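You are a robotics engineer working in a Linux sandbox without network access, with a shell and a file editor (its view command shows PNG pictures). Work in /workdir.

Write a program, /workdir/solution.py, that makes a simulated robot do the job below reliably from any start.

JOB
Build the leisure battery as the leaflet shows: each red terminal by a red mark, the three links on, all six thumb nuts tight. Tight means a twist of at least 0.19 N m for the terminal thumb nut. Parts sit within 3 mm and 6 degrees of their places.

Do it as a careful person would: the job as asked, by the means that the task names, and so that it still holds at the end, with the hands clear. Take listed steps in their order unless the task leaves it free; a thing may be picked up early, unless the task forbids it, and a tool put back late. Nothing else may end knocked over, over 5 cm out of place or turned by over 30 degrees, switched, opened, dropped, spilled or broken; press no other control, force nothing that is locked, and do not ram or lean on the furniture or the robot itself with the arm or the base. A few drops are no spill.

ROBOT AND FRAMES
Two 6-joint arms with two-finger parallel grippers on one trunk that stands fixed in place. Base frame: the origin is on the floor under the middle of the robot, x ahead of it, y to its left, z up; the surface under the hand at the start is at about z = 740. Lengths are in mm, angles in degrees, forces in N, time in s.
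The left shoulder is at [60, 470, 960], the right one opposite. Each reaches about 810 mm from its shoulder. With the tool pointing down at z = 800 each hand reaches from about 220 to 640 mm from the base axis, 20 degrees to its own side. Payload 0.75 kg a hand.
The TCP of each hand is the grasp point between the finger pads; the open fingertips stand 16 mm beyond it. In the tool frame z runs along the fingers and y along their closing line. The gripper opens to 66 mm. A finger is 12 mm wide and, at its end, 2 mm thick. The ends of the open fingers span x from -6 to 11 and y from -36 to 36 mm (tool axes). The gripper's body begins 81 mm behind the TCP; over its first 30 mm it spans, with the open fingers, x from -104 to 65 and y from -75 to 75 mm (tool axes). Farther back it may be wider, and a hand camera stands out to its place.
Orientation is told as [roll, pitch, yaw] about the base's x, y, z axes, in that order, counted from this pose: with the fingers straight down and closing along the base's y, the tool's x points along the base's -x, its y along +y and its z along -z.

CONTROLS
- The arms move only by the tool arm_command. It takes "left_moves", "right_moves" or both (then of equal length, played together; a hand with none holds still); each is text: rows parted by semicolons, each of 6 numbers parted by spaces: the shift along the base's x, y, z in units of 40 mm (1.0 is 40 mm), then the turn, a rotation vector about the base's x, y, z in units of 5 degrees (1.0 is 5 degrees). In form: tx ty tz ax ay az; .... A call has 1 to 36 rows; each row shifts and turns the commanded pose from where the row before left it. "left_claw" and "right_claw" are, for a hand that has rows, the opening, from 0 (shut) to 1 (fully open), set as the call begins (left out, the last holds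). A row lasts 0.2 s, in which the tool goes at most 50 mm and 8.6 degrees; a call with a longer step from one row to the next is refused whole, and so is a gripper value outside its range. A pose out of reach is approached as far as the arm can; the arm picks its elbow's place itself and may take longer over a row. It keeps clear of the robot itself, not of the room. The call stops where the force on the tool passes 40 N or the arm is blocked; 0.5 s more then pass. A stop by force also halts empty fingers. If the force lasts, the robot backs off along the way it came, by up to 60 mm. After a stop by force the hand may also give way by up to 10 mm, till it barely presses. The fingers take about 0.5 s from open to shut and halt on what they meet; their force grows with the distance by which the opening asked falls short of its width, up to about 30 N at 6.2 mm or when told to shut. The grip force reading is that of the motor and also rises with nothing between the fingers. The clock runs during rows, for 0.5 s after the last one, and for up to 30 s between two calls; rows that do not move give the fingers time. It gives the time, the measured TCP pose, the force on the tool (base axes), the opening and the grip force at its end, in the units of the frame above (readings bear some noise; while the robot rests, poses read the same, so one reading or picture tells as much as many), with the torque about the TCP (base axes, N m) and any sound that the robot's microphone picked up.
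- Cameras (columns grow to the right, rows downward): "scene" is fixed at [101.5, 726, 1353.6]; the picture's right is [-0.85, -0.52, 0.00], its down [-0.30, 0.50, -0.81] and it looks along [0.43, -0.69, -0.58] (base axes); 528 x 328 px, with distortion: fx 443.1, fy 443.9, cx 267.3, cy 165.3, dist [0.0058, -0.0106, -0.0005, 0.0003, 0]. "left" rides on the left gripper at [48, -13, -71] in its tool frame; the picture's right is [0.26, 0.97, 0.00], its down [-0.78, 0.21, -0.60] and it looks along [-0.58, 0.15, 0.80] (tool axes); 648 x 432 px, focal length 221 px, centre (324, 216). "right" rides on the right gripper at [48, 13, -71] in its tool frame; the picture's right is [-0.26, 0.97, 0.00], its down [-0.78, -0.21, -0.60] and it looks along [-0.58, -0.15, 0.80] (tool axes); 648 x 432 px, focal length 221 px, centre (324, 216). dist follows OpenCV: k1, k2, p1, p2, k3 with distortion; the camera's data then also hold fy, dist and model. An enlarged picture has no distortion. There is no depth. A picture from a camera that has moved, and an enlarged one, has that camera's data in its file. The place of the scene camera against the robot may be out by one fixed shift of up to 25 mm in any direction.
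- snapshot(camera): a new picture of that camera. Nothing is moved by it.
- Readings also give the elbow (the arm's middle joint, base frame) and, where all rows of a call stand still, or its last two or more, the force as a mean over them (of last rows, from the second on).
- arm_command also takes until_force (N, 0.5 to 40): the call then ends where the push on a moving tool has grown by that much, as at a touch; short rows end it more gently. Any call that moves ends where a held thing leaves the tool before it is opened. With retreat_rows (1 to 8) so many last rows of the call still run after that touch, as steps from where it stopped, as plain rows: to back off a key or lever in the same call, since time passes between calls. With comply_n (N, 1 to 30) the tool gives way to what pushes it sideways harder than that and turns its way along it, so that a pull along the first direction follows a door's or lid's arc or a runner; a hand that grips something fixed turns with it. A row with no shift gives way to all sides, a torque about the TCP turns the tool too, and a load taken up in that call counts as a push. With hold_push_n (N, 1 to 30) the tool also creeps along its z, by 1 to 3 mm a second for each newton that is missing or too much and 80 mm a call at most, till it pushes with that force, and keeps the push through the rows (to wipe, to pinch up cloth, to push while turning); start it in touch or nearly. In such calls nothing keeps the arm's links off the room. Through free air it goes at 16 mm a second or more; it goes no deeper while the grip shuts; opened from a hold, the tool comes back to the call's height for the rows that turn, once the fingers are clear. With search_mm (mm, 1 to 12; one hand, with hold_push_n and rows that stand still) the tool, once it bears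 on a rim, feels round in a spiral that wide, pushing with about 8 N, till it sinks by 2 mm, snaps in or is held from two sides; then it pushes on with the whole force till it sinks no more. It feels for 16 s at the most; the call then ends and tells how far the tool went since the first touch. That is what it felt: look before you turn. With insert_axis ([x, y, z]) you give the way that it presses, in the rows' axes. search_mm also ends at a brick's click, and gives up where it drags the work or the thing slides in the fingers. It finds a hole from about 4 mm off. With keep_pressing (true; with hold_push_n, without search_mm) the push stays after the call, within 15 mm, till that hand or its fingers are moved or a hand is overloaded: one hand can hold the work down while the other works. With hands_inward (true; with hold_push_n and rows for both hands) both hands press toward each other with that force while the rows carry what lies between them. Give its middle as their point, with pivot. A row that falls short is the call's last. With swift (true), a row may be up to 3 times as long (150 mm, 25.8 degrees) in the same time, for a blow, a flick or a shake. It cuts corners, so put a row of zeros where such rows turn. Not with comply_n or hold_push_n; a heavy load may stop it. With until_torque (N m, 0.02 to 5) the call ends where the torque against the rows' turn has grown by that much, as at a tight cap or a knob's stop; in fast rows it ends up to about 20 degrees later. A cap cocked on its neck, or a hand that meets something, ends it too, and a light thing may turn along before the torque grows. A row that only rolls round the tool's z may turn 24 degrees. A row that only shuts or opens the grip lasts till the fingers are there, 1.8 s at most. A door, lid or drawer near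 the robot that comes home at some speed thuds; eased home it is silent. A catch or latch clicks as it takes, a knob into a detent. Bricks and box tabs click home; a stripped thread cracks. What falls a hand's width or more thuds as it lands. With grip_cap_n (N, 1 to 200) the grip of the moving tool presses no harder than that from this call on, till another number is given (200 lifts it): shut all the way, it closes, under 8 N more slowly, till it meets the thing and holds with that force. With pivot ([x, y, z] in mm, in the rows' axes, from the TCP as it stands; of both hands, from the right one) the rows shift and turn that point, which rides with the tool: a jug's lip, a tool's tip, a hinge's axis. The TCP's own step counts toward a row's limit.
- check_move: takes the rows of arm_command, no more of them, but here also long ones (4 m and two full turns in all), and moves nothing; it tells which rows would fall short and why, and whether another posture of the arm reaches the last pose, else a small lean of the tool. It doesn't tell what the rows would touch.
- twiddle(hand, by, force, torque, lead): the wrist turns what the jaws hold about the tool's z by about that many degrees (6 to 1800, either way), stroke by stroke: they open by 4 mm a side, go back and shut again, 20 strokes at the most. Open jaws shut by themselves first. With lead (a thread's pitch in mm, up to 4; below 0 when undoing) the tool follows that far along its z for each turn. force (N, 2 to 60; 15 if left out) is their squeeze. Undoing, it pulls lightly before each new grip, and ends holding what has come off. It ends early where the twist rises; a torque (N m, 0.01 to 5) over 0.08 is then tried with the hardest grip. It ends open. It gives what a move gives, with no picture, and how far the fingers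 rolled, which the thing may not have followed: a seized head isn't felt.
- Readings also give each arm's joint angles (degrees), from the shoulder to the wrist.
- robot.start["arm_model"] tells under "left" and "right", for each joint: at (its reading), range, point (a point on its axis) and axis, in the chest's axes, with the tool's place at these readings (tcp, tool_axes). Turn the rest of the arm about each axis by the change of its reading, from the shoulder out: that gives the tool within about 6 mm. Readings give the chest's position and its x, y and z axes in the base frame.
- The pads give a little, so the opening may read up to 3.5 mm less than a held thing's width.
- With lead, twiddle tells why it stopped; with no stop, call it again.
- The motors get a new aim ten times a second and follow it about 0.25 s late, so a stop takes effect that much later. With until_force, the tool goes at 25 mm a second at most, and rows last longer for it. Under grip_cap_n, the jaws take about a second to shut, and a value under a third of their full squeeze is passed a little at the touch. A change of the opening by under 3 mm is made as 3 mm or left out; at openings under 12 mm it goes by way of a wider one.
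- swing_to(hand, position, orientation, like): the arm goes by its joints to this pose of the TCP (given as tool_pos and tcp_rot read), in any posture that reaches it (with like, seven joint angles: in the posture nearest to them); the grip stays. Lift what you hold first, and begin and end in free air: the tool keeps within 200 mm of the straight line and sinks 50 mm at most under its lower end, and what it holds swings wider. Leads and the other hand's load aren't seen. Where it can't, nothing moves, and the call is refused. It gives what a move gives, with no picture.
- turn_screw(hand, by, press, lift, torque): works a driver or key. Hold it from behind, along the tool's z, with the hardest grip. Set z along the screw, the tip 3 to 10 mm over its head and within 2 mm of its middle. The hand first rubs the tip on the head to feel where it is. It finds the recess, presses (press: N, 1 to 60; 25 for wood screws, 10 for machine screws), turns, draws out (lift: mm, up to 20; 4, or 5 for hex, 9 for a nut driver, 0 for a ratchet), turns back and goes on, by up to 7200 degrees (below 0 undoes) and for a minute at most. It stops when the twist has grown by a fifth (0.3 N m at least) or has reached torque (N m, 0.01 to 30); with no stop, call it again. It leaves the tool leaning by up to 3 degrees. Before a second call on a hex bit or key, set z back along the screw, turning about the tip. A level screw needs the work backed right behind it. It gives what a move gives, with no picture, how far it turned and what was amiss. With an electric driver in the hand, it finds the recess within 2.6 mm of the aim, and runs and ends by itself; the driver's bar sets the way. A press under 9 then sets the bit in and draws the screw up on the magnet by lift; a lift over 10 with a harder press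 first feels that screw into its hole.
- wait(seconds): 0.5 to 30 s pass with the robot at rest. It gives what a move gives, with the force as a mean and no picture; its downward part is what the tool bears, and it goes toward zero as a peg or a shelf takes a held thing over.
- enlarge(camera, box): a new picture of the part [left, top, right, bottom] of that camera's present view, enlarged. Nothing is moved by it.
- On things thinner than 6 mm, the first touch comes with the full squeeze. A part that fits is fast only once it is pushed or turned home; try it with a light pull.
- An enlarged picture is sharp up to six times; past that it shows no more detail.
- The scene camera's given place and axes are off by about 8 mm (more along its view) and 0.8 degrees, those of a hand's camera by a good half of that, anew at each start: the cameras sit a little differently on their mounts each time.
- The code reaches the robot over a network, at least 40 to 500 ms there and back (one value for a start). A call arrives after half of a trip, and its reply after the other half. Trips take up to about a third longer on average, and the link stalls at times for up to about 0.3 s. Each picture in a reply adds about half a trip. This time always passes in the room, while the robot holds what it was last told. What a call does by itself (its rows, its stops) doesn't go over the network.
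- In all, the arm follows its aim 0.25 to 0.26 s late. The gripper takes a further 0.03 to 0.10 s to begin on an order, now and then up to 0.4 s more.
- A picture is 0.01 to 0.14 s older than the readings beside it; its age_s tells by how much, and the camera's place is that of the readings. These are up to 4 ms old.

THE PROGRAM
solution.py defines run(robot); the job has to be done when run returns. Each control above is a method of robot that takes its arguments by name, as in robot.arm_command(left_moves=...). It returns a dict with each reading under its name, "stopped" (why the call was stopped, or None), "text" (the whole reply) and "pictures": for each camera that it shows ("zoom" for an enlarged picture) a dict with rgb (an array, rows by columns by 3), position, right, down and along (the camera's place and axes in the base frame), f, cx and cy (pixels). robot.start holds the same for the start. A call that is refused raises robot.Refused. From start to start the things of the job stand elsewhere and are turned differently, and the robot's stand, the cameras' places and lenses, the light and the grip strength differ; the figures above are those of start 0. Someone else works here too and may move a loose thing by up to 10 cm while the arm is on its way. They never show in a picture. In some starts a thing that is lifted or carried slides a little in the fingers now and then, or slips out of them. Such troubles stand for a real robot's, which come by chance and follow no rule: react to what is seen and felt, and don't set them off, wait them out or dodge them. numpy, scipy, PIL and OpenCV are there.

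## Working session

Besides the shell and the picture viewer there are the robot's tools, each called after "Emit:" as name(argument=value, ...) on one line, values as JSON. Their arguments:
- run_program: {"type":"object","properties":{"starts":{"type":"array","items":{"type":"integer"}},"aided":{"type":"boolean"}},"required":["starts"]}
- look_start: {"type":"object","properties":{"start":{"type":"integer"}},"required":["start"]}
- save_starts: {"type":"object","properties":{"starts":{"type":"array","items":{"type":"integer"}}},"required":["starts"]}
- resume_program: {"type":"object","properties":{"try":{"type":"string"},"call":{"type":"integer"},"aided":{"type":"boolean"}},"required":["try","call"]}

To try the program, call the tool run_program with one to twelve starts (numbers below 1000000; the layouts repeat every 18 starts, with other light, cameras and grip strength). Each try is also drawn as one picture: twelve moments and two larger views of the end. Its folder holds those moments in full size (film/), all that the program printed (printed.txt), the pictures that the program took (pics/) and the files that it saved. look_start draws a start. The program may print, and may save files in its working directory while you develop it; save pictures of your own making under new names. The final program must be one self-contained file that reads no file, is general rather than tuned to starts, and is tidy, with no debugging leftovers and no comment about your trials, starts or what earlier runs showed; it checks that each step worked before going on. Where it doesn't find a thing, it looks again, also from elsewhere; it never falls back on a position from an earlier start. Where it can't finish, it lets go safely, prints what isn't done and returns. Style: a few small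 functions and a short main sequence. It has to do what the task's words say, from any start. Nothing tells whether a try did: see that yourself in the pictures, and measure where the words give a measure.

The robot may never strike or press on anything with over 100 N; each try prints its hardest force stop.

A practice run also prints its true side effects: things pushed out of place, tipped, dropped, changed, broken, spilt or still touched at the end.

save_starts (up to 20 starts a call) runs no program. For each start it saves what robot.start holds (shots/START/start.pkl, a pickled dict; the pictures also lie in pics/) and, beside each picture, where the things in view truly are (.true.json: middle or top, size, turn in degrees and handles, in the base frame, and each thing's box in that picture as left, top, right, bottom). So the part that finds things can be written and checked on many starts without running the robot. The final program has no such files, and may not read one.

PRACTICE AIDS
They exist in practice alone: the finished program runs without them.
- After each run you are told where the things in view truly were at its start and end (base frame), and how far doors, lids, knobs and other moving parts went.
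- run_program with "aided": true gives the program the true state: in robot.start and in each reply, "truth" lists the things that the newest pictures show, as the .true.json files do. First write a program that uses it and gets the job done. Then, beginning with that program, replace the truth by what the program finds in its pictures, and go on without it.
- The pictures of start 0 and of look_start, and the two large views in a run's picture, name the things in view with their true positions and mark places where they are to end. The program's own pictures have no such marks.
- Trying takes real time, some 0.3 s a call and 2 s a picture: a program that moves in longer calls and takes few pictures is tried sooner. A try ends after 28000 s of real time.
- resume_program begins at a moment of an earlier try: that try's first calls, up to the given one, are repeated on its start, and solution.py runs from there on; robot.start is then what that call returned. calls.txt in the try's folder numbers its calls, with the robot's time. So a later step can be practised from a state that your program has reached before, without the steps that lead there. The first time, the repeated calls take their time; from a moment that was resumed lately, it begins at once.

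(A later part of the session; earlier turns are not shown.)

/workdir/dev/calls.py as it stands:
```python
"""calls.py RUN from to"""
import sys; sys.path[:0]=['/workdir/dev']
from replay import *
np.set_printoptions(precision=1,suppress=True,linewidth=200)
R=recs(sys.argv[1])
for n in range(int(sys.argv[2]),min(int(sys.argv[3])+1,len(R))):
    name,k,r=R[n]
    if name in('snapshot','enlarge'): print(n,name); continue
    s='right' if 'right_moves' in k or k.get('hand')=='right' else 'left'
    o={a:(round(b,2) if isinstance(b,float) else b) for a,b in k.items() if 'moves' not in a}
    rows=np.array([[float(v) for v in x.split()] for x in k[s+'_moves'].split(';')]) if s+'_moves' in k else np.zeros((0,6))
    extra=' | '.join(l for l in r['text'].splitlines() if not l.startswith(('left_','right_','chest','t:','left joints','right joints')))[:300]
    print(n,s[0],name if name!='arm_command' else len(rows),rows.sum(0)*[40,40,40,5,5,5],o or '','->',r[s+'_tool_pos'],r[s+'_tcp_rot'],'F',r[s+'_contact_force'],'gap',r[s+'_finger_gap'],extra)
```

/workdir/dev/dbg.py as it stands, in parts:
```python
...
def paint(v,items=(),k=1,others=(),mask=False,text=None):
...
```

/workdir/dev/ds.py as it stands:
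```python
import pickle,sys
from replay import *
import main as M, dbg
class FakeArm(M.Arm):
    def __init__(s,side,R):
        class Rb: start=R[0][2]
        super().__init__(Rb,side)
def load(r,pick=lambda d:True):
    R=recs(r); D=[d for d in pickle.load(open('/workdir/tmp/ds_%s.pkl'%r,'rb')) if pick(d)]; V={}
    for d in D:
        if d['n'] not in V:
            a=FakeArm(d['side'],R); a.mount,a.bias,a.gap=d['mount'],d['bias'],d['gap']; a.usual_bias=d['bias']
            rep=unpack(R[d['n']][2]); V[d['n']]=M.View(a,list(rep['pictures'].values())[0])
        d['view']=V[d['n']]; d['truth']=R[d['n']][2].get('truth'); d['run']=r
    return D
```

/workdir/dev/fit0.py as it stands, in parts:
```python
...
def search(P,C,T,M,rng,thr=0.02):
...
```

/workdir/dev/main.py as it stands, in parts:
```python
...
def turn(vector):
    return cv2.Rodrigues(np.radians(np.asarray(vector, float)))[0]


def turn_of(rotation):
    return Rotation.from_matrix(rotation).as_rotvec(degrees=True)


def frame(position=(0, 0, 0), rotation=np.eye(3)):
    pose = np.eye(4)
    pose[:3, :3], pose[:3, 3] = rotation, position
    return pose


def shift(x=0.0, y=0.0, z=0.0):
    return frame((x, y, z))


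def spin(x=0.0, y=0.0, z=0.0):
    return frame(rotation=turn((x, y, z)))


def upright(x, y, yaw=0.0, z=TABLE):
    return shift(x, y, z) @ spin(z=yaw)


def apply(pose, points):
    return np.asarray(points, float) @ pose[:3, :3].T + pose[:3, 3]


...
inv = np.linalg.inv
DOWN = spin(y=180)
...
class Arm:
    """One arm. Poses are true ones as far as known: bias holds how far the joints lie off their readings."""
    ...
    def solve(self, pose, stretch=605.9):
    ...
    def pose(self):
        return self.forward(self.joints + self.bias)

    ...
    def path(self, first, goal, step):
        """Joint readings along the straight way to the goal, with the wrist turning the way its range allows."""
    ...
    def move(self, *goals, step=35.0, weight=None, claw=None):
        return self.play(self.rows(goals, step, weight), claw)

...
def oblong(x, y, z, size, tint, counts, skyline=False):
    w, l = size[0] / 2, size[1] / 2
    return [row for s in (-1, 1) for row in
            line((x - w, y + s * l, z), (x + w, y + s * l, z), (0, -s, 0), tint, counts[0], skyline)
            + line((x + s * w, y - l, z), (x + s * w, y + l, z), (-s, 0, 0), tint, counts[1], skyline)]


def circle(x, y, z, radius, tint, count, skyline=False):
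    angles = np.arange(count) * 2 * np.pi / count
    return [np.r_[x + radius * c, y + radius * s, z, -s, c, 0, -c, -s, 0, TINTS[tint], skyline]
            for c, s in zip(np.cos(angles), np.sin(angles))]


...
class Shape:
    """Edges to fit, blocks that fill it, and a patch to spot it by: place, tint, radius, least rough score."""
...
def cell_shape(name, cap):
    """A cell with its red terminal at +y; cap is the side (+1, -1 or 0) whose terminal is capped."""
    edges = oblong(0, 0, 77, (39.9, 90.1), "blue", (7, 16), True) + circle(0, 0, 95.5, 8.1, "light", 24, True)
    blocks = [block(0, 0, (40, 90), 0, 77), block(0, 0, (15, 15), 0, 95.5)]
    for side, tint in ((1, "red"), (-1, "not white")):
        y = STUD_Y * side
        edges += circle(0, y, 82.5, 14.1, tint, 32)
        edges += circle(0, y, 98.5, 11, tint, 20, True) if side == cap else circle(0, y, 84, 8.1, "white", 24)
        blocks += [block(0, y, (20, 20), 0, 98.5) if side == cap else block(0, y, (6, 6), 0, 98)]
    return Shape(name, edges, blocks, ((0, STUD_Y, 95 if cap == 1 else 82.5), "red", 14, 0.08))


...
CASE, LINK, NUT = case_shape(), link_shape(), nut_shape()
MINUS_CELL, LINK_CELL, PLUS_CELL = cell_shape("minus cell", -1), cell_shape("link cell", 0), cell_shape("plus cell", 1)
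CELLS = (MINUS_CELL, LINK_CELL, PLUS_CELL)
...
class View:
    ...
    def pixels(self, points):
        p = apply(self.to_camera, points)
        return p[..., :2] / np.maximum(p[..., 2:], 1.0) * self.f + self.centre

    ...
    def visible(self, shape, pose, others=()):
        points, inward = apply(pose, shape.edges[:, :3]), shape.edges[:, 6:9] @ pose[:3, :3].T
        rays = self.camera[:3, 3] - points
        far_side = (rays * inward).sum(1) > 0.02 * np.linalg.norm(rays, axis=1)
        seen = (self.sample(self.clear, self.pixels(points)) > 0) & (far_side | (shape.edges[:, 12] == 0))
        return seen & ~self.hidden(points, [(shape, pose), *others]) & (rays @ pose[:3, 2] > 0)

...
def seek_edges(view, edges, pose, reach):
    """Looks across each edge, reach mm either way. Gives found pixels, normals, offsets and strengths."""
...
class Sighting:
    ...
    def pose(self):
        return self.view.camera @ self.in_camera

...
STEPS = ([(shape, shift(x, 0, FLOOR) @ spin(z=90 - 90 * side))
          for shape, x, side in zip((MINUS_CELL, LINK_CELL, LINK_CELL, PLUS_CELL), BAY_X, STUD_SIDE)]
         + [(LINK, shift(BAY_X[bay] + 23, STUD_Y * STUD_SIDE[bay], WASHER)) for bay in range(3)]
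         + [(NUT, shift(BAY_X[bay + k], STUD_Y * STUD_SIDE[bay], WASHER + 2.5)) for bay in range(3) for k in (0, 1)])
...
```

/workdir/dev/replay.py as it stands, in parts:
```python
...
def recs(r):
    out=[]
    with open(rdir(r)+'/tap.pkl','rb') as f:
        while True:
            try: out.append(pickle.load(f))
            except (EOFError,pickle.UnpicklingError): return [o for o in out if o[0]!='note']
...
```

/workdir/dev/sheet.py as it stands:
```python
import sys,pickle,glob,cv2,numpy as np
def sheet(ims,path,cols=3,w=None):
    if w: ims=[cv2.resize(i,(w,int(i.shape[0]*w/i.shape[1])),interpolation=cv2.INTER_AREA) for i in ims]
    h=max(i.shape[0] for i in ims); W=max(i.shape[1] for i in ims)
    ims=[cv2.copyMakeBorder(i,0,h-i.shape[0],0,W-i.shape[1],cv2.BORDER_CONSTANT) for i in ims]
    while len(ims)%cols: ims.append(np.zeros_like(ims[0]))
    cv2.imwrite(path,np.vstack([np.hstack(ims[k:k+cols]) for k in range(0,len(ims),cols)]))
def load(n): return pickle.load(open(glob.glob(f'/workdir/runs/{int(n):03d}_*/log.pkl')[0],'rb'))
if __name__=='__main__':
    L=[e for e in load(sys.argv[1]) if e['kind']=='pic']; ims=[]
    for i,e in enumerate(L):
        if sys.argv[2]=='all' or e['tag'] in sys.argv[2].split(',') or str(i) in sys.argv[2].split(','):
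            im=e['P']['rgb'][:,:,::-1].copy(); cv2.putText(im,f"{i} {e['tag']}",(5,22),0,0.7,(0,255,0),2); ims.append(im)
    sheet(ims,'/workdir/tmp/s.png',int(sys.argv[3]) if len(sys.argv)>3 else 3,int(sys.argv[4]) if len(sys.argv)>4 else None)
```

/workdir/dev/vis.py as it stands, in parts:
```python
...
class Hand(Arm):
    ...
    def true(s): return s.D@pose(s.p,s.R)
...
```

View /workdir/tmp/s.png

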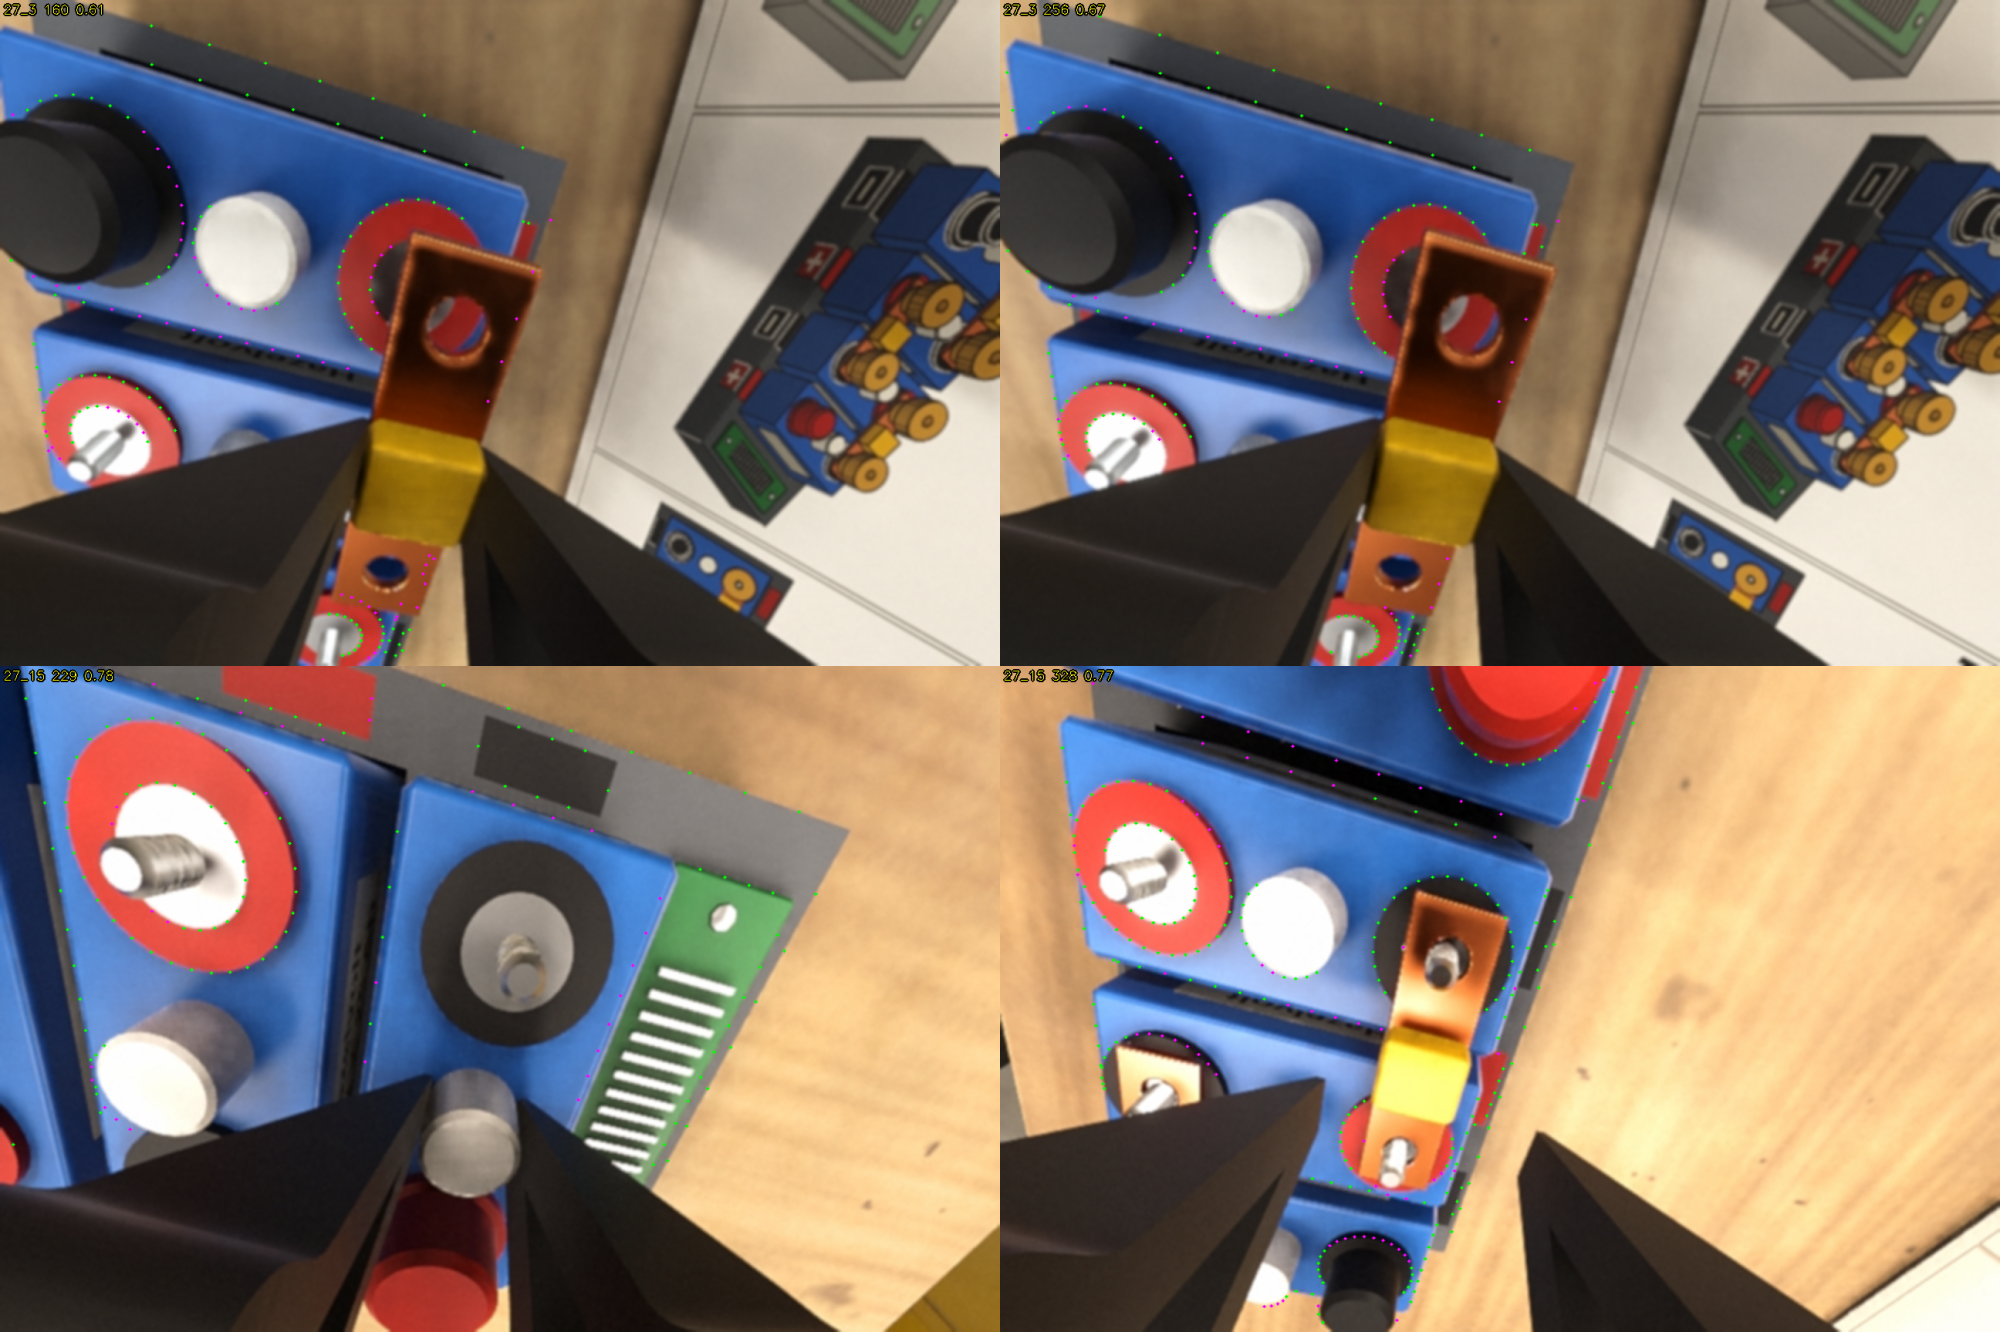

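```bash
cd /workdir/dev; cat > t4.py <<'E'
from ds import *
from scipy import optimize, sparse
from main import oblong,circle,block,Shape,apply,frame,turn
np.set_printoptions(precision=2,suppress=True,linewidth=200)
P0=dict(bz=77,bw=39.9,bl=90.1,pz=95.5,pr=8.1,dz=82.5,dr=14.1,wz=84,wr=8.1,cz=98.5,cr=11,sy=28)
def cell(cap,P):
    e=oblong(0,0,P['bz'],(P['bw'],P['bl']),"blue",(7,16),True)+circle(0,0,P['pz'],P['pr'],"light",24,True)
    for side,tint in ((1,"red"),(-1,"not white")):
        y=P['sy']*side; e+=circle(0,y,P['dz'],P['dr'],tint,32)
        e+=circle(0,y,P['cz'],P['cr'],tint,20,True) if side==cap else circle(0,y,P['wz'],P['wr'],"white",24)
    return np.array(e)
def lab(cap): 
    l=['body']*46+['post']*24
    for side in (1,-1): l+=['disc%d'%side]*32+(['cap']*20 if side==cap else ['washer']*24)
    return l
CAP={'minus cell':-1,'link cell':0,'plus cell':1}; ORDER=(-1,0,0,1)
NC=len(M.CASE.edges)
items=[]  # view, pose, parts [(cap or None, seat, key)], others
for r in ('27_0','27_1','27_3','27_15','27_11'):
    for d in load(r,lambda d:d['share']>0.55 and d['shape'].heavy):
        s=d['shape']
        if s.kind=='cell':
            if d['caller']=='locate': items.append(dict(d,parts=[(CAP[s.name],np.eye(4),None)]))
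        elif len(s.edges)>NC:
            parts=[(None,np.eye(4),None)]; n=NC; k=0
            while n<len(s.edges):
                # find which bay these edges are in
                x=s.edges[n:n+46,0].mean(); k=int(np.argmin(abs(np.array(M.BAY_X)-x)))
                parts.append((ORDER[k],M.STEPS[k][1],(r,k))); n+=len(lab(ORDER[k]))
            items.append(dict(d,parts=parts))
print(len(items))
keys=sorted({p[2] for it in items for p in it['parts'] if p[2]}); names=list(P0)
def build(it,P,off,T=None):
    T=T or {c:cell(c,P) for c in (-1,0,1)}; out=[]
    for cap,seat,key in it['parts']:
        if cap is None: out.append(M.CASE.edges); continue
        e=T[cap].copy(); q=seat if key is None else M.shift(*off[key][:2])@seat@M.spin(z=off[key][2])
        e[:,:3]=apply(q,e[:,:3]); e[:,3:6]=e[:,3:6]@q[:3,:3].T; e[:,6:9]=e[:,6:9]@q[:3,:3].T; out.append(e)
    return np.vstack(out)
P=dict(P0); off={k:np.zeros(3) for k in keys}; G=len(names)+3*len(keys)
def unpackg(g): return dict(zip(names,g[:len(names)])),{k:g[len(names)+3*i:][:3] for i,k in enumerate(keys)}
g=np.r_[[P[n] for n in names],np.zeros(3*len(keys))].astype(float)
for it in items: it['vis']=it['view'].visible(it['shape'],it['pose'],it['others']); it['lab']=np.array(sum([['case']*NC if c is None else lab(c) for c,_,_ in it['parts']],[]))
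for reach in (2.5,2,1.5,1.2,1,1,0.8,0.8):
    P,off=unpackg(g); H=np.zeros((G,G)); b=np.zeros(G); back=[]; RES=[];LAB=[];SH=[]
    Ts=[]
    for j in range(len(names)):
        g2=g.copy(); g2[j]+=0.01; Ts.append({c:cell(c,unpackg(g2)[0]) for c in (-1,0,1)})
    T0={c:cell(c,P) for c in (-1,0,1)}
    for it in items:
        v=it['view']; E=build(it,P,off,T0)[it['vis']]; pose=it['pose']
        found,normal,o,st=M.seek_edges(v,E,pose,reach); sc=apply(v.to_camera@pose,E[:,:3])[:,2]/v.f
        res=lambda E,pose:((v.pixels(apply(pose,E[:,:3]))-found)*normal).sum(1)*sc
        r0=res(E,pose); w=(st>0.03)/(1+(r0/(reach/3))**2)
        Jg=np.zeros((len(E),G))
        for j in range(len(names)): Jg[:,j]=(res(build(it,P,off,Ts[j])[it['vis']],pose)-r0)/0.01
        for _,_,key in it['parts']:
            if key:
                for j in range(3):
                    o2=dict(off); o2[key]=off[key]+0.01*np.eye(3)[j]; Jg[:,len(names)+3*keys.index(key)+j]=(res(build(it,P,o2,T0)[it['vis']],pose)-r0)/0.01
        Jp=np.array([(res(E,pose@frame(0.01*y[:3],turn(0.01*y[3:])))-r0)/0.01 for y in np.eye(6)]).T
        A=np.linalg.inv(Jp.T*w@Jp+1e-3*np.eye(6)); B=Jp.T*w@Jg; c=Jp.T@(w*r0)
        H+=Jg.T*w@Jg-B.T@A@B; b+=Jg.T@(w*r0)-B.T@A@c; back.append((A,B,c)); RES.append(np.where(st>0.03,r0,np.nan)); LAB.append(it['lab'][it['vis']])
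    H[len(names):,len(names):]+=np.eye(3*len(keys))*1.0; b[len(names):]+=g[len(names):]*1.0
    dg=-np.linalg.solve(H+1e-3*np.eye(G),b); g+=dg
    for it,(A,B,c) in zip(items,back):
        y=-A@(c+B@dg); it['pose']=it['pose']@frame(y[:3],turn(y[3:]))
    RES=np.concatenate(RES);LAB=np.concatenate(LAB)
    print(reach,{n:round(float(x),2) for n,x in zip(names,g)})
for l in np.unique(LAB):
    x=RES[LAB==l]; print(l,len(x),'weak %.2f'%np.isnan(x).mean(),'pct',np.nanpercentile(x,[5,25,50,75,95]))
for k,o in unpackg(g)[1].items(): print(k,o)
E
time python3 t4.py
```

```text
127
2.5 {'bz': 77.59, 'bw': 39.52, 'bl': 89.34, 'pz': 94.63, 'pr': 7.99, 'dz': 82.16, 'dr': 14.2, 'wz': 83.36, 'wr': 8.14, 'cz': 99.04, 'cr': 10.82, 'sy': 27.88}
2 {'bz': 77.59, 'bw': 39.47, 'bl': 89.24, 'pz': 94.45, 'pr': 8.01, 'dz': 82.05, 'dr': 14.2, 'wz': 83.23, 'wr': 8.14, 'cz': 99.26, 'cr': 10.69, 'sy': 27.87}
1.5 {'bz': 77.54, 'bw': 39.47, 'bl': 89.22, 'pz': 94.33, 'pr': 8.04, 'dz': 82.03, 'dr': 14.19, 'wz': 83.16, 'wr': 8.13, 'cz': 99.38, 'cr': 10.57, 'sy': 27.88}
1.2 {'bz': 77.51, 'bw': 39.47, 'bl': 89.22, 'pz': 94.26, 'pr': 8.06, 'dz': 82.05, 'dr': 14.18, 'wz': 83.12, 'wr': 8.13, 'cz': 99.44, 'cr': 10.47, 'sy': 27.89}
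1 {'bz': 77.5, 'bw': 39.47, 'bl': 89.21, 'pz': 94.24, 'pr': 8.06, 'dz': 82.09, 'dr': 14.16, 'wz': 83.1, 'wr': 8.13, 'cz': 99.46, 'cr': 10.41, 'sy': 27.9}
1 {'bz': 77.5, 'bw': 39.46, 'bl': 89.2, 'pz': 94.23, 'pr': 8.06, 'dz': 82.13, 'dr': 14.15, 'wz': 83.1, 'wr': 8.13, 'cz': 99.46, 'cr': 10.39, 'sy': 27.9}
0.8 {'bz': 77.5, 'bw': 39.46, 'bl': 89.2, 'pz': 94.23, 'pr': 8.06, 'dz': 82.17, 'dr': 14.14, 'wz': 83.11, 'wr': 8.13, 'cz': 99.44, 'cr': 10.38, 'sy': 27.9}
0.8 {'bz': 77.51, 'bw': 39.46, 'bl': 89.19, 'pz': 94.23, 'pr': 8.06, 'dz': 82.21, 'dr': 14.13, 'wz': 83.12, 'wr': 8.13, 'cz': 99.41, 'cr': 10.37, 'sy': 27.9}
body 3723 weak 0.04 pct [-0.26 -0.08 -0.01  0.08  0.26]
cap 478 weak 0.06 pct [-0.23 -0.07 -0.01  0.76  1.03]
case 5786 weak 0.07 pct [-0.31 -0.07 -0.01  0.06  0.18]
disc-1 3665 weak 0.01 pct [-0.3  -0.16 -0.03  0.31  1.03]
disc1 4121 weak 0.00 pct [-0.23 -0.06  0.03  0.12  0.35]
post 1728 weak 0.00 pct [-0.18 -0.06  0.    0.06  0.15]
washer 4398 weak 0.01 pct [-0.13 -0.05 -0.    0.05  0.17]
('27_0', 0) [ 0.86 -0.41  0.22]
('27_0', 1) [ 0.02 -0.59 -0.1 ]
('27_0', 2) [ 0.48 -0.62  0.1 ]
('27_1', 0) [-0.11 -0.48  0.21]
('27_1', 1) [-0.57 -0.48 -0.08]
('27_1', 2) [-0.32 -0.5   0.18]
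('27_1', 3) [0. 0. 0.]
('27_15', 0) [-0.32 -0.41  0.29]
('27_15', 1) [-0.68 -0.48 -0.11]
('27_15', 2) [-0.65 -0.41 -0.07]
('27_15', 3) [-0.65 -0.47 -0.23]
('27_3', 0) [0.93 0.6  0.16]
('27_3', 1) [ 0.76  0.59 -0.2 ]
('27_3', 2) [0.41 0.51 0.2 ]
('27_3', 3) [ 0.    0.08 -0.02]
real	0m6.288s
user	0m7.419s
sys	0m0.427s
```

```bash
cd /workdir; grep -v reach runs/027_start11/dbg.txt | cut -c1-420; python3 dev/calls.py 27_11 64 78 | cut -c1-330; python3 - <<'E'
import sys; sys.path.insert(0,'dev')
from replay import *
R=recs('27_11')
for t in R[0][2]['truth']: print(t['name'],t['centre'],t['yaw'],t['size'])
E
```

```text
66 survey 1 40 case 385 -23 -84; link cell 195 -73 -1; link cell 534 258 110; nut 307 -220 -4; nut 271 -273 -4; nut 321 -321 -4; nut 313 -421 -4; nut 490 -344 -4; nut 200 -296 -9; link 255 -89 54; plus cell 527 354 103; minus cell 329 249 13; link 450 -189 40; link 358 -220 100; [ 0.  -0.3  0.3 -1.4 -0.5  1.5] [-2.1 -0.2 -0.1  4.5  2.5  2.5]
66 gather link cell right 0.00 40 [ 0. 60.] 0
69 locate link cell 0.89 160 [ 1.7  0.9 -0.9] [-0.6 -1. ]
71 locate link cell 0.89 152 [ 1.2  0.6 -0.3] [-0.5 -0.2]
76 grasp link cell 0.00 16.00 [  1.4   0.3 -55.4]
76 TROUBLE 13 the fingers missed the link cell
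144 survey 2 40 case 385 -23 -85; link cell 534 258 110; link cell 195 -73 -1; minus cell 329 250 13; nut 306 -221 -0; nut 321 -321 -0; nut 271 -272 0; nut 489 -345 0; nut 312 -421 0; nut 199 -296 -0; link 358 -220 101; link 255 -89 55; plus cell 527 353 103; link 451 -189 41; [ 0.  -0.3  0.3 -1.4 -0.5  1.5] [-2.1 -0.2 -0.1  4.5  2.5  2.5]
144 gather link cell right 0.00 40 [ 0. 60.] 0
147 locate link cell 0.89 160 [ 1.5  0.8 -0.8] [-0.6 -1. ]
150 locate link cell 0.86 152 [ 1.4  0.7 -0.2] [-0.6 -0.2]
155 grasp link cell 0.00 16.20 [ -0.9   0.3 -54.1]
155 TROUBLE 13 the fingers missed the link cell
185 survey 3 16 case 382 -23 -85; link cell 534 257 110; minus cell 328 250 14; link cell 194 -73 -1; nut 319 -322 0; nut 305 -221 0; nut 490 -344 -0; nut 312 -421 0; nut 199 -296 -0; link 358 -220 100; nut 271 -272 0; plus cell 527 353 103; link 254 -87 55; link 451 -190 40; [ 0.  -0.3  0.3 -1.4 -0.5  1.5] [-2.1 -0.2 -0.1  4.5  2.5  2.5]
185 gather link cell right 0.00 40 [ 0. 60.] 0
188 locate link cell 0.89 160 [ 1.8  0.8 -1.2] [-0.6 -0.9]
190 locate link cell 0.88 152 [1.3 0.8 0.2] [-0.5 -0.3]
195 grasp link cell 0.00 16.00 [  0.6   0.7 -55.6]
195 TROUBLE 13 the fingers missed the link cell
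64 snapshot
65 enlarge
66 r 10 [-240.1   -4.    48.4    0.7    8.9   -0.3]  -> [310.8, -418.3, 1068.8] [-3.5, -3.5, 4.8] F [4.9, 1.2, 1.5] gap 66.1 
67 r 16 [-111.6  360.9 -127.4   -3.     1.    90.6] {'right_claw': 1.0} -> [197.3, -64.0, 939.6] [-4.6, -0.1, 95.3] F [-1.1, -4.8, -1.2] gap 66.1 
68 r 3 [ -3.3  -1.4 -61.4  -0.1   0.4  -0. ]  -> [195.5, -62.1, 881.9] [-4.6, -0.8, 95.4] F [0.4, 0.6, 1.6] gap 66.1 
69 enlarge
70 r 2 [ -0.2  -1.1 -20.5   0.8  -0.4   1.4] {'right_claw': 1.0} -> [194.7, -63.8, 861.1] [-5.0, -1.6, 96.6] F [1.1, 1.0, 1.6] gap 66.1 
71 enlarge
72 r 8 [ -1.6   1.1 -61.9   0.4   0.1   0.2]  -> [194.5, -63.7, 855.9] [-5.0, -1.6, 96.7] F [0.0, 0.7, 0.7] gap 66.1 right hand out of reach, approached as far as the arm can: row 1 (row 1: the arm would meet the robot's body; short by 3.0 mm and 0.0 degrees)
73 r 7 [ -2.    1.2 -56.7   0.5   0.3   0.5]  -> [194.5, -63.8, 855.4] [-5.0, -1.5, 96.7] F [1.3, 0.0, 2.0] gap 66.1 right hand out of reach, approached as far as the arm can: row 1 (row 1: the arm would meet the robot's body; short by 9.0 mm and 0.0 degrees)
74 r 7 [ -2.    1.3 -56.2   0.6   0.3   0.5]  -> [194.5, -63.8, 855.4] [-5.0, -1.5, 96.7] F [-0.1, 0.9, 1.9] gap 66.1 right hand out of reach, approached as far as the arm can: row 1 (row 1: the arm would meet the robot's body; short by 10.0 mm and 0.0 degrees)
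75 r 7 [ -2.    1.3 -56.2   0.6   0.3   0.5]  -> [194.5, -64.0, 855.2] [-4.9, -1.5, 96.7] F [-0.1, 0.0, 1.3] gap 66.1 right hand out of reach, approached as far as the arm can: row 1 (row 1: the arm would meet the robot's body; short by 10.0 mm and 0.0 degrees)
76 r 2 [0. 0. 0. 0. 0. 0.] {'right_claw': 0.0} -> [194.3, -64.2, 854.3] [-4.9, -1.4, 97.0] F [-0.5, -0.1, 0.1] gap 0.0 
77 r 2 [0. 0. 0. 0. 0. 0.] {'right_claw': 0.52} -> [194.2, -64.3, 854.1] [-4.9, -1.3, 97.0] F [-0.1, -1.0, 1.4] gap 33.9 
78 l 2 [10.3  2.4 -8.6  1.3  0.9  0.7] {'left_claw': 1.0} -> [302.2, 424.3, 1065.3] [1.8, 0.9, 1.6] F [-2.1, 0.9, -1.1] gap 66.1 
cell case [387.0, -23.0, 764.0] -84.0 [228.0, 118.0, 49.0]
minus end cell [330.0, 251.0, 791.0] 14.0 [40.0, 90.0, 102.0]
link cell [198.0, -75.0, 789.0] 0.0 [40.0, 90.0, 98.0]
link cell [535.0, 261.0, 789.0] 111.0 [40.0, 90.0, 98.0]
plus end cell [528.0, 357.0, 791.0] 103.0 [40.0, 90.0, 102.0]
copper cell link [258.0, -89.0, 746.0] 55.0 [66.0, 18.0, 13.0]
copper cell link [363.0, -220.0, 746.0] -79.0 [66.0, 18.0, 13.0]
copper cell link [455.0, -188.0, 746.0] 41.0 [66.0, 18.0, 13.0]
terminal thumb nut [321.0, -422.0, 751.0] 171.0 [25.0, 25.0, 22.0]
terminal thumb nut [207.0, -298.0, 751.0] -9.0 [25.0, 25.0, 22.0]
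terminal thumb nut [277.0, -274.0, 751.0] 136.0 [25.0, 25.0, 22.0]
terminal thumb nut [312.0, -222.0, 751.0] 150.0 [25.0, 25.0, 22.0]
terminal thumb nut [496.0, -343.0, 751.0] -142.0 [25.0, 25.0, 22.0]
terminal thumb nut [327.0, -322.0, 751.0] 10.0 [25.0, 25.0, 22.0]
pan support [415.0, -540.0, 764.0] -95.0 [136.0, 136.0, 49.0]
large burner lid [280.0, -490.0, 747.0] -90.0 [56.0, 56.0, 14.0]
```

```bash
cd /workdir; ls runs/027_start11 runs/027_start11/film runs/027_start11/ov; python3 - <<'E'
import sys,glob,cv2
sys.path.insert(0,'dev')
from sheet import sheet
F=sorted(glob.glob('runs/027_start11/film/*'))
ims=[cv2.imread(f) for f in (F[0],F[4],F[-1])]+[cv2.imread(sorted(glob.glob('runs/027_start11/ov/*map.jpg'))[0])]
sheet(ims,'tmp/s.png',2,800)
E
```

```text
runs/027_start11:
calls.txt
dbg.txt
film
film.png
ov
pics
printed.txt
solution.py
tap.pkl

runs/027_start11/film:
00_0s.png
01_11s.png
02_44s.png
03_59s.png
04_78s.png
05_93s.png
06_133s.png
07_150s.png
08_186s.png
09_213s.png
10_271s.png
11_309s.png

runs/027_start11/ov:
0066_map.jpg
0066_state.pkl
0069_locate.jpg
0071_locate.jpg
0144_map.jpg
0144_state.pkl
0147_locate.jpg
0150_locate.jpg
0185_map.jpg
0185_state.pkl
0188_locate.jpg
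0190_locate.jpg
```

View /workdir/tmp/s.png

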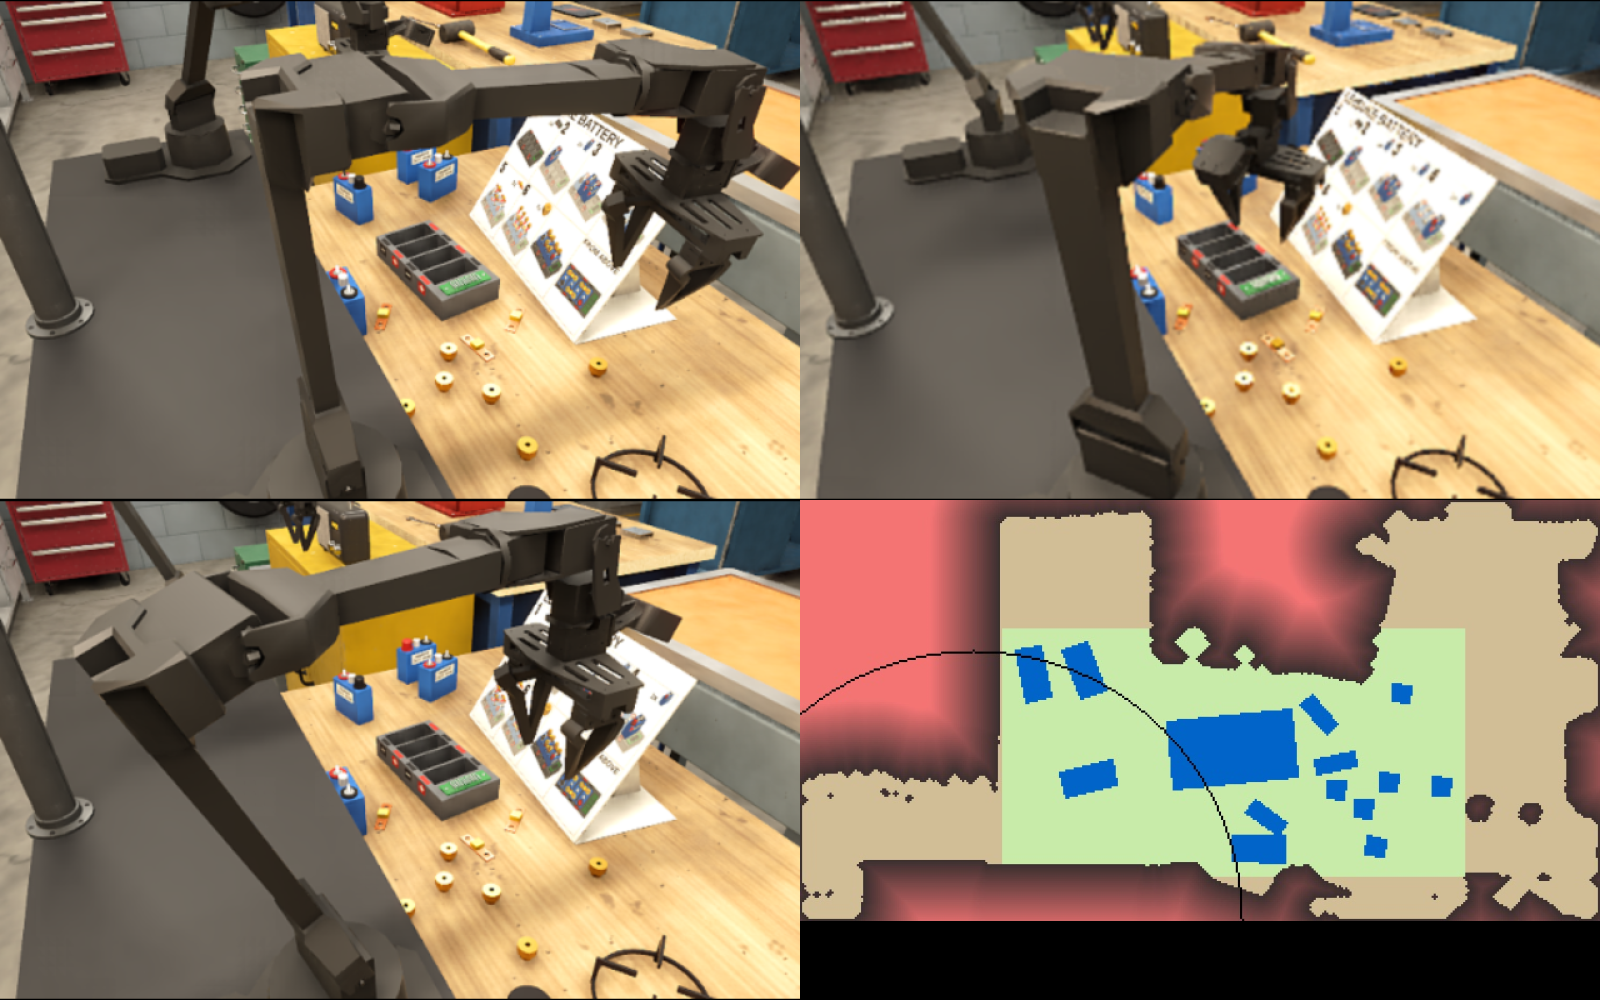

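```bash
cd /workdir; cp solution.py dev/stub.py; cat solution.py; cat > solution.py <<'E'
import sys; sys.path[:0]=['/workdir/dev']
from main import *
import re
def run(robot):
    a=Arm(robot,'right')
    for gap in (66,34):
        a.move(upright(300,-300,0,1000)@DOWN,claw=gap)
        for y in (-200,):
          for yaw in (90,0,180-20):
            for x in (150,165,180,195,210,225,240,270):
                g=upright(x,y,yaw,960)@DOWN; p=a.pose
                first=np.r_[(g[:3,3]-p[:3,3])/40,turn_of(g[:3,:3]@p[:3,:3].T)/5]
                rows=[first]+[np.r_[0,0,-6/40,0,0,0]]*35
                try:
                    r=robot.check_move(right_moves=';'.join(' '.join('%.4f'%v for v in w) for w in rows))
                    t=r['text']
                except robot.Refused as e: t='REF '+str(e)
                if x==150 and yaw==90: print(t[:700], list(r))
                m=re.search(r'row (\d+)[^;]{0,60}',t)
                print(gap,y,yaw,x,(960-6*(int(m[1])-1),m[0][:60]) if m else t[:60])
E
```

```text
import sys; sys.path[:0]=['/workdir/dev']
from main import *
```

Emit:
run_program(starts=[11], aided=true)

```text
start 11: the program ran to its end; ended at 7 s after 50 calls; force stops 0; side effects: none; picture: runs/028_start11/film.png
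truly, at the start (base frame, mm): cell case middle [387.0, -23.0, 764.0], turned -84.0 degrees; minus end cell middle [330.0, 251.0, 791.0], turned 14.0 degrees; link cell middle [198.0, -75.0, 789.0], turned 0.0 degrees; link cell middle [535.0, 261.0, 789.0], turned 111.0 degrees; plus end cell middle [528.0, 357.0, 791.0], turned 103.0 degrees; copper cell link middle [258.0, -89.0, 746.0], turned 55.0 degrees; copper cell link middle [363.0, -220.0, 746.0], turned -79.0 degrees; copper cell link middle [455.0, -188.0, 746.0], turned 41.0 degrees; terminal thumb nut middle [321.0, -422.0, 751.0], turned 171.0 degrees; terminal thumb nut middle [207.0, -298.0, 751.0], turned -9.0 degrees; terminal thumb nut middle [277.0, -274.0, 751.0], turned 136.0 degrees; terminal thumb nut middle [312.0, -222.0, 751.0], turned 150.0 degrees; terminal thumb nut middle [496.0, -343.0, 751.0], turned -142.0 degrees; terminal thumb nut middle [327.0, -322.0, 751.0], turned 10.0 degrees; pan support middle [415.0, -540.0, 764.0], turned -95.0 degrees; large burner lid middle [280.0, -490.0, 747.0], turned -90.0 degrees
truly, at the end (base frame, mm): cell case middle [387.0, -23.0, 764.0], turned -84.0 degrees; minus end cell middle [330.0, 251.0, 791.0], turned 14.0 degrees; link cell middle [198.0, -75.0, 789.0], turned 0.0 degrees; link cell middle [535.0, 261.0, 789.0], turned 111.0 degrees; plus end cell middle [528.0, 357.0, 791.0], turned 103.0 degrees; copper cell link middle [258.0, -89.0, 746.0], turned 55.0 degrees; copper cell link middle [363.0, -220.0, 746.0], turned -79.0 degrees; copper cell link middle [455.0, -188.0, 746.0], turned 41.0 degrees; terminal thumb nut middle [321.0, -422.0, 751.0], turned 171.0 degrees; terminal thumb nut middle [207.0, -298.0, 751.0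], turned -9.0 degrees; terminal thumb nut middle [277.0, -274.0, 751.0], turned 136.0 degrees; terminal thumb nut middle [312.0, -222.0, 751.0], turned 150.0 degrees; terminal thumb nut middle [496.0, -343.0, 751.0], turned -142.0 degrees; terminal thumb nut middle [327.0, -322.0, 751.0], turned 10.0 degrees; large burner lid middle [280.0, -490.0, 747.0], turned -90.0 degrees; pan support middle [415.0, -540.0, 764.0], turned -95.0 degrees
very row is in reach
66 -200 160 150 (846, 'row 20, 21, 22, 23, 24, 25, 26, 27, 28, 29, 30, 31, 32, 33, ')
66 -200 160 165 (846, 'row 20, 21, 22, 23, 24, 25, 26, 27, 28, 29, 30, 31, 32, 33, ')
66 -200 160 180 (846, 'row 20, 21, 22, 23, 24, 25, 26, 27, 28, 29, 30, 31, 32, 33, ')
66 -200 160 195 (834, 'row 22, 23, 24, 25, 26, 27, 28, 29, 30, 31, 32, 33, 34, 35, ')
66 -200 160 210 (804, 'row 27, 28, 29, 30, 31, 32, 33, 34, 35, 36 (row 27: the arm ')
66 -200 160 225 every row is in reach
66 -200 160 240 every row is in reach
66 -200 160 270 every row is in reach
right hand would fall short: row 21, 22, 23, 24, 25, 26, 27, 28, 29, 30, 31, 32, 33, 34, 35, 36 (row 21: the arm would meet the robot's body; short by 3.0 mm and 0.0 degrees; no clear posture reaches the last pose from here) ['stopped', 'text', 'right hand would fall short', 'truth', 'pictures']
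34 -200 90 150 (840, 'row 21, 22, 23, 24, 25, 26, 27, 28, 29, 30, 31, 32, 33, 34, ')
34 -200 90 165 (834, 'row 22, 23, 24, 25, 26, 27, 28, 29, 30, 31, 32, 33, 34, 35, ')
34 -200 90 180 (834, 'row 22, 23, 24, 25, 26, 27, 28, 29, 30, 31, 32, 33, 34, 35, ')
34 -200 90 195 (828, 'row 23, 24, 25, 26, 27, 28, 29, 30, 31, 32, 33, 34, 35, 36 (')
34 -200 90 210 (792, 'row 29, 30, 31, 32, 33, 34, 35, 36 (row 29: the arm would me')
34 -200 90 225 every row is in reach
34 -200 90 240 every row is in reach
34 -200 90 270 every row is in reach
34 -200 0 150 (834, 'row 22, 23, 24, 25, 26, 27, 28, 29, 30, 31, 32, 33, 34, 35, ')
34 -200 0 165 (834, 'row 22, 23, 24, 25, 26, 27, 28, 29, 30, 31, 32, 33, 34, 35, ')
34 -200 0 180 (834, 'row 22, 23, 24, 25, 26, 27, 28, 29, 30, 31, 32, 33, 34, 35, ')
34 -200 0 195 (786, 'row 30, 31, 32, 33, 34, 35, 36 (row 30: the arm would meet t')
34 -200 0 210 (750, "row 36 (row 36: the arm would meet the robot's body")
34 -200 0 225 (750, "row 36 (row 36: the arm would meet the robot's body")
34 -200 0 240 every row is in reach
34 -200 0 270 every row is in reach
34 -200 160 150 (840, 'row 21, 22, 23, 24, 25, 26, 27, 28, 29, 30, 31, 32, 33, 34, ')
34 -200 160 165 (834, 'row 22, 23, 24, 25, 26, 27, 28, 29, 30, 31, 32, 33, 34, 35, ')
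34 -200 160 180 (834, 'row 22, 23, 24, 25, 26, 27, 28, 29, 30, 31, 32, 33, 34, 35, ')
34 -200 160 195 (804, 'row 27, 28, 29, 30, 31, 32, 33, 34, 35, 36 (row 27: the arm ')
34 -200 160 210 (774, 'row 32, 33, 34, 35, 36 (row 32: the arm would meet the robot')
34 -200 160 225 every row is in reach
34 -200 160 240 every row is in reach
34 -200 160 270 every row is in reach
```

```bash
cd /workdir; cp dev/stub.py solution.py; head -20 runs/028_start11/printed.txt | cut -c1-100; python3 - <<'E'
import glob,json
for s in range(18):
    seen={}
    for f in glob.glob('/workdir/shots/%d/**/*.true.json'%s,recursive=True):
        J=json.load(open(f)); J=J if isinstance(J,list) else J.get('things',J)
        for t in J:
            c=t.get('centre'); 
            if c and c[0]<250 and any(k in t['name'] for k in('cell','nut')): seen[(t['name'],tuple(c))]=t['yaw']
    print(s,seen)
E
```

```text
right hand would fall short: row 20, 21, 22, 23, 24, 25, 26, 27, 28, 29, 30, 31, 32, 33, 34, 35, 36 
66 -200 90 150 (846, 'row 20, 21, 22, 23, 24, 25, 26, 27, 28, 29, 30, 31, 32, 33, ')
66 -200 90 165 (846, 'row 20, 21, 22, 23, 24, 25, 26, 27, 28, 29, 30, 31, 32, 33, ')
66 -200 90 180 (846, 'row 20, 21, 22, 23, 24, 25, 26, 27, 28, 29, 30, 31, 32, 33, ')
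66 -200 90 195 (846, 'row 20, 21, 22, 23, 24, 25, 26, 27, 28, 29, 30, 31, 32, 33, ')
66 -200 90 210 (846, 'row 20, 21, 22, 23, 24, 25, 26, 27, 28, 29, 30, 31, 32, 33, ')
66 -200 90 225 (810, 'row 26, 27, 28, 29, 30, 31, 32, 33, 34, 35, 36 (row 26: the ')
66 -200 90 240 (756, "row 35, 36 (row 35: the arm would meet the robot's body")
66 -200 90 270 every row is in reach
66 -200 0 150 (846, 'row 20, 21, 22, 23, 24, 25, 26, 27, 28, 29, 30, 31, 32, 33, ')
66 -200 0 165 (846, 'row 20, 21, 22, 23, 24, 25, 26, 27, 28, 29, 30, 31, 32, 33, ')
66 -200 0 180 (846, 'row 20, 21, 22, 23, 24, 25, 26, 27, 28, 29, 30, 31, 32, 33, ')
66 -200 0 195 (792, 'row 29, 30, 31, 32, 33, 34, 35, 36 (row 29: the arm would me')
66 -200 0 210 (762, "row 34, 35, 36 (row 34: the arm would meet the robot's body")
66 -200 0 225 (762, "row 34, 35, 36 (row 34: the arm would meet the robot's body")
66 -200 0 240 every row is in reach
66 -200 0 270 every row is in reach
66 -200 160 150 (846, 'row 20, 21, 22, 23, 24, 25, 26, 27, 28, 29, 30, 31, 32, 33, ')
66 -200 160 165 (846, 'row 20, 21, 22, 23, 24, 25, 26, 27, 28, 29, 30, 31, 32, 33, ')
66 -200 160 180 (846, 'row 20, 21, 22, 23, 24, 25, 26, 27, 28, 29, 30, 31, 32, 33, ')
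0 {}
1 {}
2 {}
3 {('link cell', (240.0, 325.0, 789.0)): -180.0}
4 {}
5 {}
6 {('minus end cell', (229.0, 356.0, 791.0)): 16.0, ('link cell', (225.0, -29.0, 789.0)): -101.0, ('terminal thumb nut', (246.0, -312.0, 751.0)): 123.0}
7 {}
8 {}
9 {}
10 {('terminal thumb nut', (230.0, -164.0, 751.0)): -91.0}
11 {('link cell', (198.0, -75.0, 789.0)): 0.0, ('terminal thumb nut', (207.0, -298.0, 751.0)): -9.0}
12 {}
13 {}
14 {}
15 {}
16 {}
17 {('copper cell link', (232.0, 20.0, 746.0)): 78.0, ('terminal thumb nut', (223.0, -65.0, 751.0)): -41.0}
```

```bash
cd /workdir/dev; cat > t5.py <<'E'
from ds import *
from main import oblong,circle,block,Shape,apply,frame,turn
import cv2
from sheet import sheet
np.set_printoptions(precision=2,suppress=True,linewidth=200)
def fitmodel(items,P0,make,labels):
    names=list(P0); g=np.array([P0[n] for n in names],float); G=len(g)
    for it in items: it['vis']=it['view'].visible(Shape(it['shape'].name,make(P0),it['shape'].blocks),it['pose'],it['others'])
    for reach in (1.5,1.2,1,1,0.8,0.8,0.8):
        H=np.zeros((G,G)); b=np.zeros(G); back=[]; RES=[];LAB=[]
        T0=make(dict(zip(names,g))); Ts=[make(dict(zip(names,g+0.01*e))) for e in np.eye(G)]
        for it in items:
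            v=it['view']; E=T0[it['vis']]; pose=it['pose']
            found,normal,o,st=M.seek_edges(v,E,pose,reach); sc=apply(v.to_camera@pose,E[:,:3])[:,2]/v.f
            res=lambda E,pose:((v.pixels(apply(pose,E[:,:3]))-found)*normal).sum(1)*sc
            r0=res(E,pose); w=(st>0.03)/(1+(r0/(reach/3))**2)
            Jg=np.array([(res(T[it['vis']],pose)-r0)/0.01 for T in Ts]).T
            Jp=np.array([(res(E,pose@frame(0.01*y[:3],turn(0.01*y[3:])))-r0)/0.01 for y in np.eye(6)]).T
            A=np.linalg.inv(Jp.T*w@Jp+np.diag([1e-3,1e-3,1e-3,.05,.05,1e-3])); B=Jp.T*w@Jg; c=Jp.T@(w*r0)
            H+=Jg.T*w@Jg-B.T@A@B; b+=Jg.T@(w*r0)-B.T@A@c; back.append((A,B,c)); RES.append(np.where(st>0.03,r0,np.nan)); LAB.append(labels[it['vis']])
        dg=-np.linalg.solve(H+1e-1*np.eye(G),b); g+=dg
        for it,(A,B,c) in zip(items,back):
            y=-A@(c+B@dg); it['pose']=it['pose']@frame(y[:3],turn(y[3:]))
        RES=np.concatenate(RES);LAB=np.concatenate(LAB)
    print({n:round(float(x),2) for n,x in zip(names,g)})
    for l in np.unique(LAB):
        x=RES[LAB==l]; print(l,len(x),'weak %.2f'%np.isnan(x).mean(),'pct',np.nanpercentile(x,[5,25,50,75,95]))
    return make(dict(zip(names,g)))
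if __name__=='__main__':
    items=[d for r in ('27_0','27_1','27_3','27_15') for d in load(r,lambda d:d['share']>0.7 and d['shape'].name=='link')]
    print(len(items))
    def make(P):
        e=oblong(0,0,P['tz'],(P['tl'],P['tw']),"any",(18,5),True)+oblong(0,0,0,(66,P['bw']),"any",(18,5))+oblong(0,0,P['yz'],(P['yl'],P['yw']),"yellow",(6,6),True)
        return np.array(e+circle(-23,0,P['tz'],-P['hr'],"any",20,True)+circle(23,0,P['tz'],-P['hr'],"any",20,True))
    E=fitmodel(items,dict(tz=2.3,tl=65.5,tw=17.6,bw=18,yz=11.5,yl=15.8,yw=17.7,hr=4.15),make,np.array(['top']*46+['bottom']*46+['yellow']*24+['hole']*40))
    S=Shape('link',E,M.LINK.blocks); ims=[]
    for d in items[::max(len(items)//12,1)][:12]:
        im=dbg.paint(d['view'],[(S,d['pose'])],k=2,others=d['others']); c=(d['view'].pixels(apply(d['pose'],(0,0,3)))*2).astype(int); x,y=np.clip(c-300,0,(1296-600,864-600))
        ims.append(im[y:y+600,x:x+600])
    sheet(ims,'/workdir/tmp/s.png',4,500)
E
python3 t5.py
```

```text
44
{'tz': 0.03, 'tl': 65.52, 'tw': 17.35, 'bw': 17.51, 'yz': 8.93, 'yl': 15.6, 'yw': 17.82, 'hr': 4.19}
bottom 640 weak 0.00 pct [-0.21 -0.06 -0.    0.07  0.35]
hole 797 weak 0.00 pct [-0.31 -0.1  -0.    0.11  0.43]
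top 753 weak 0.00 pct [-0.27 -0.09 -0.    0.09  0.31]
yellow 438 weak 0.00 pct [-0.16 -0.05  0.    0.05  0.14]
```

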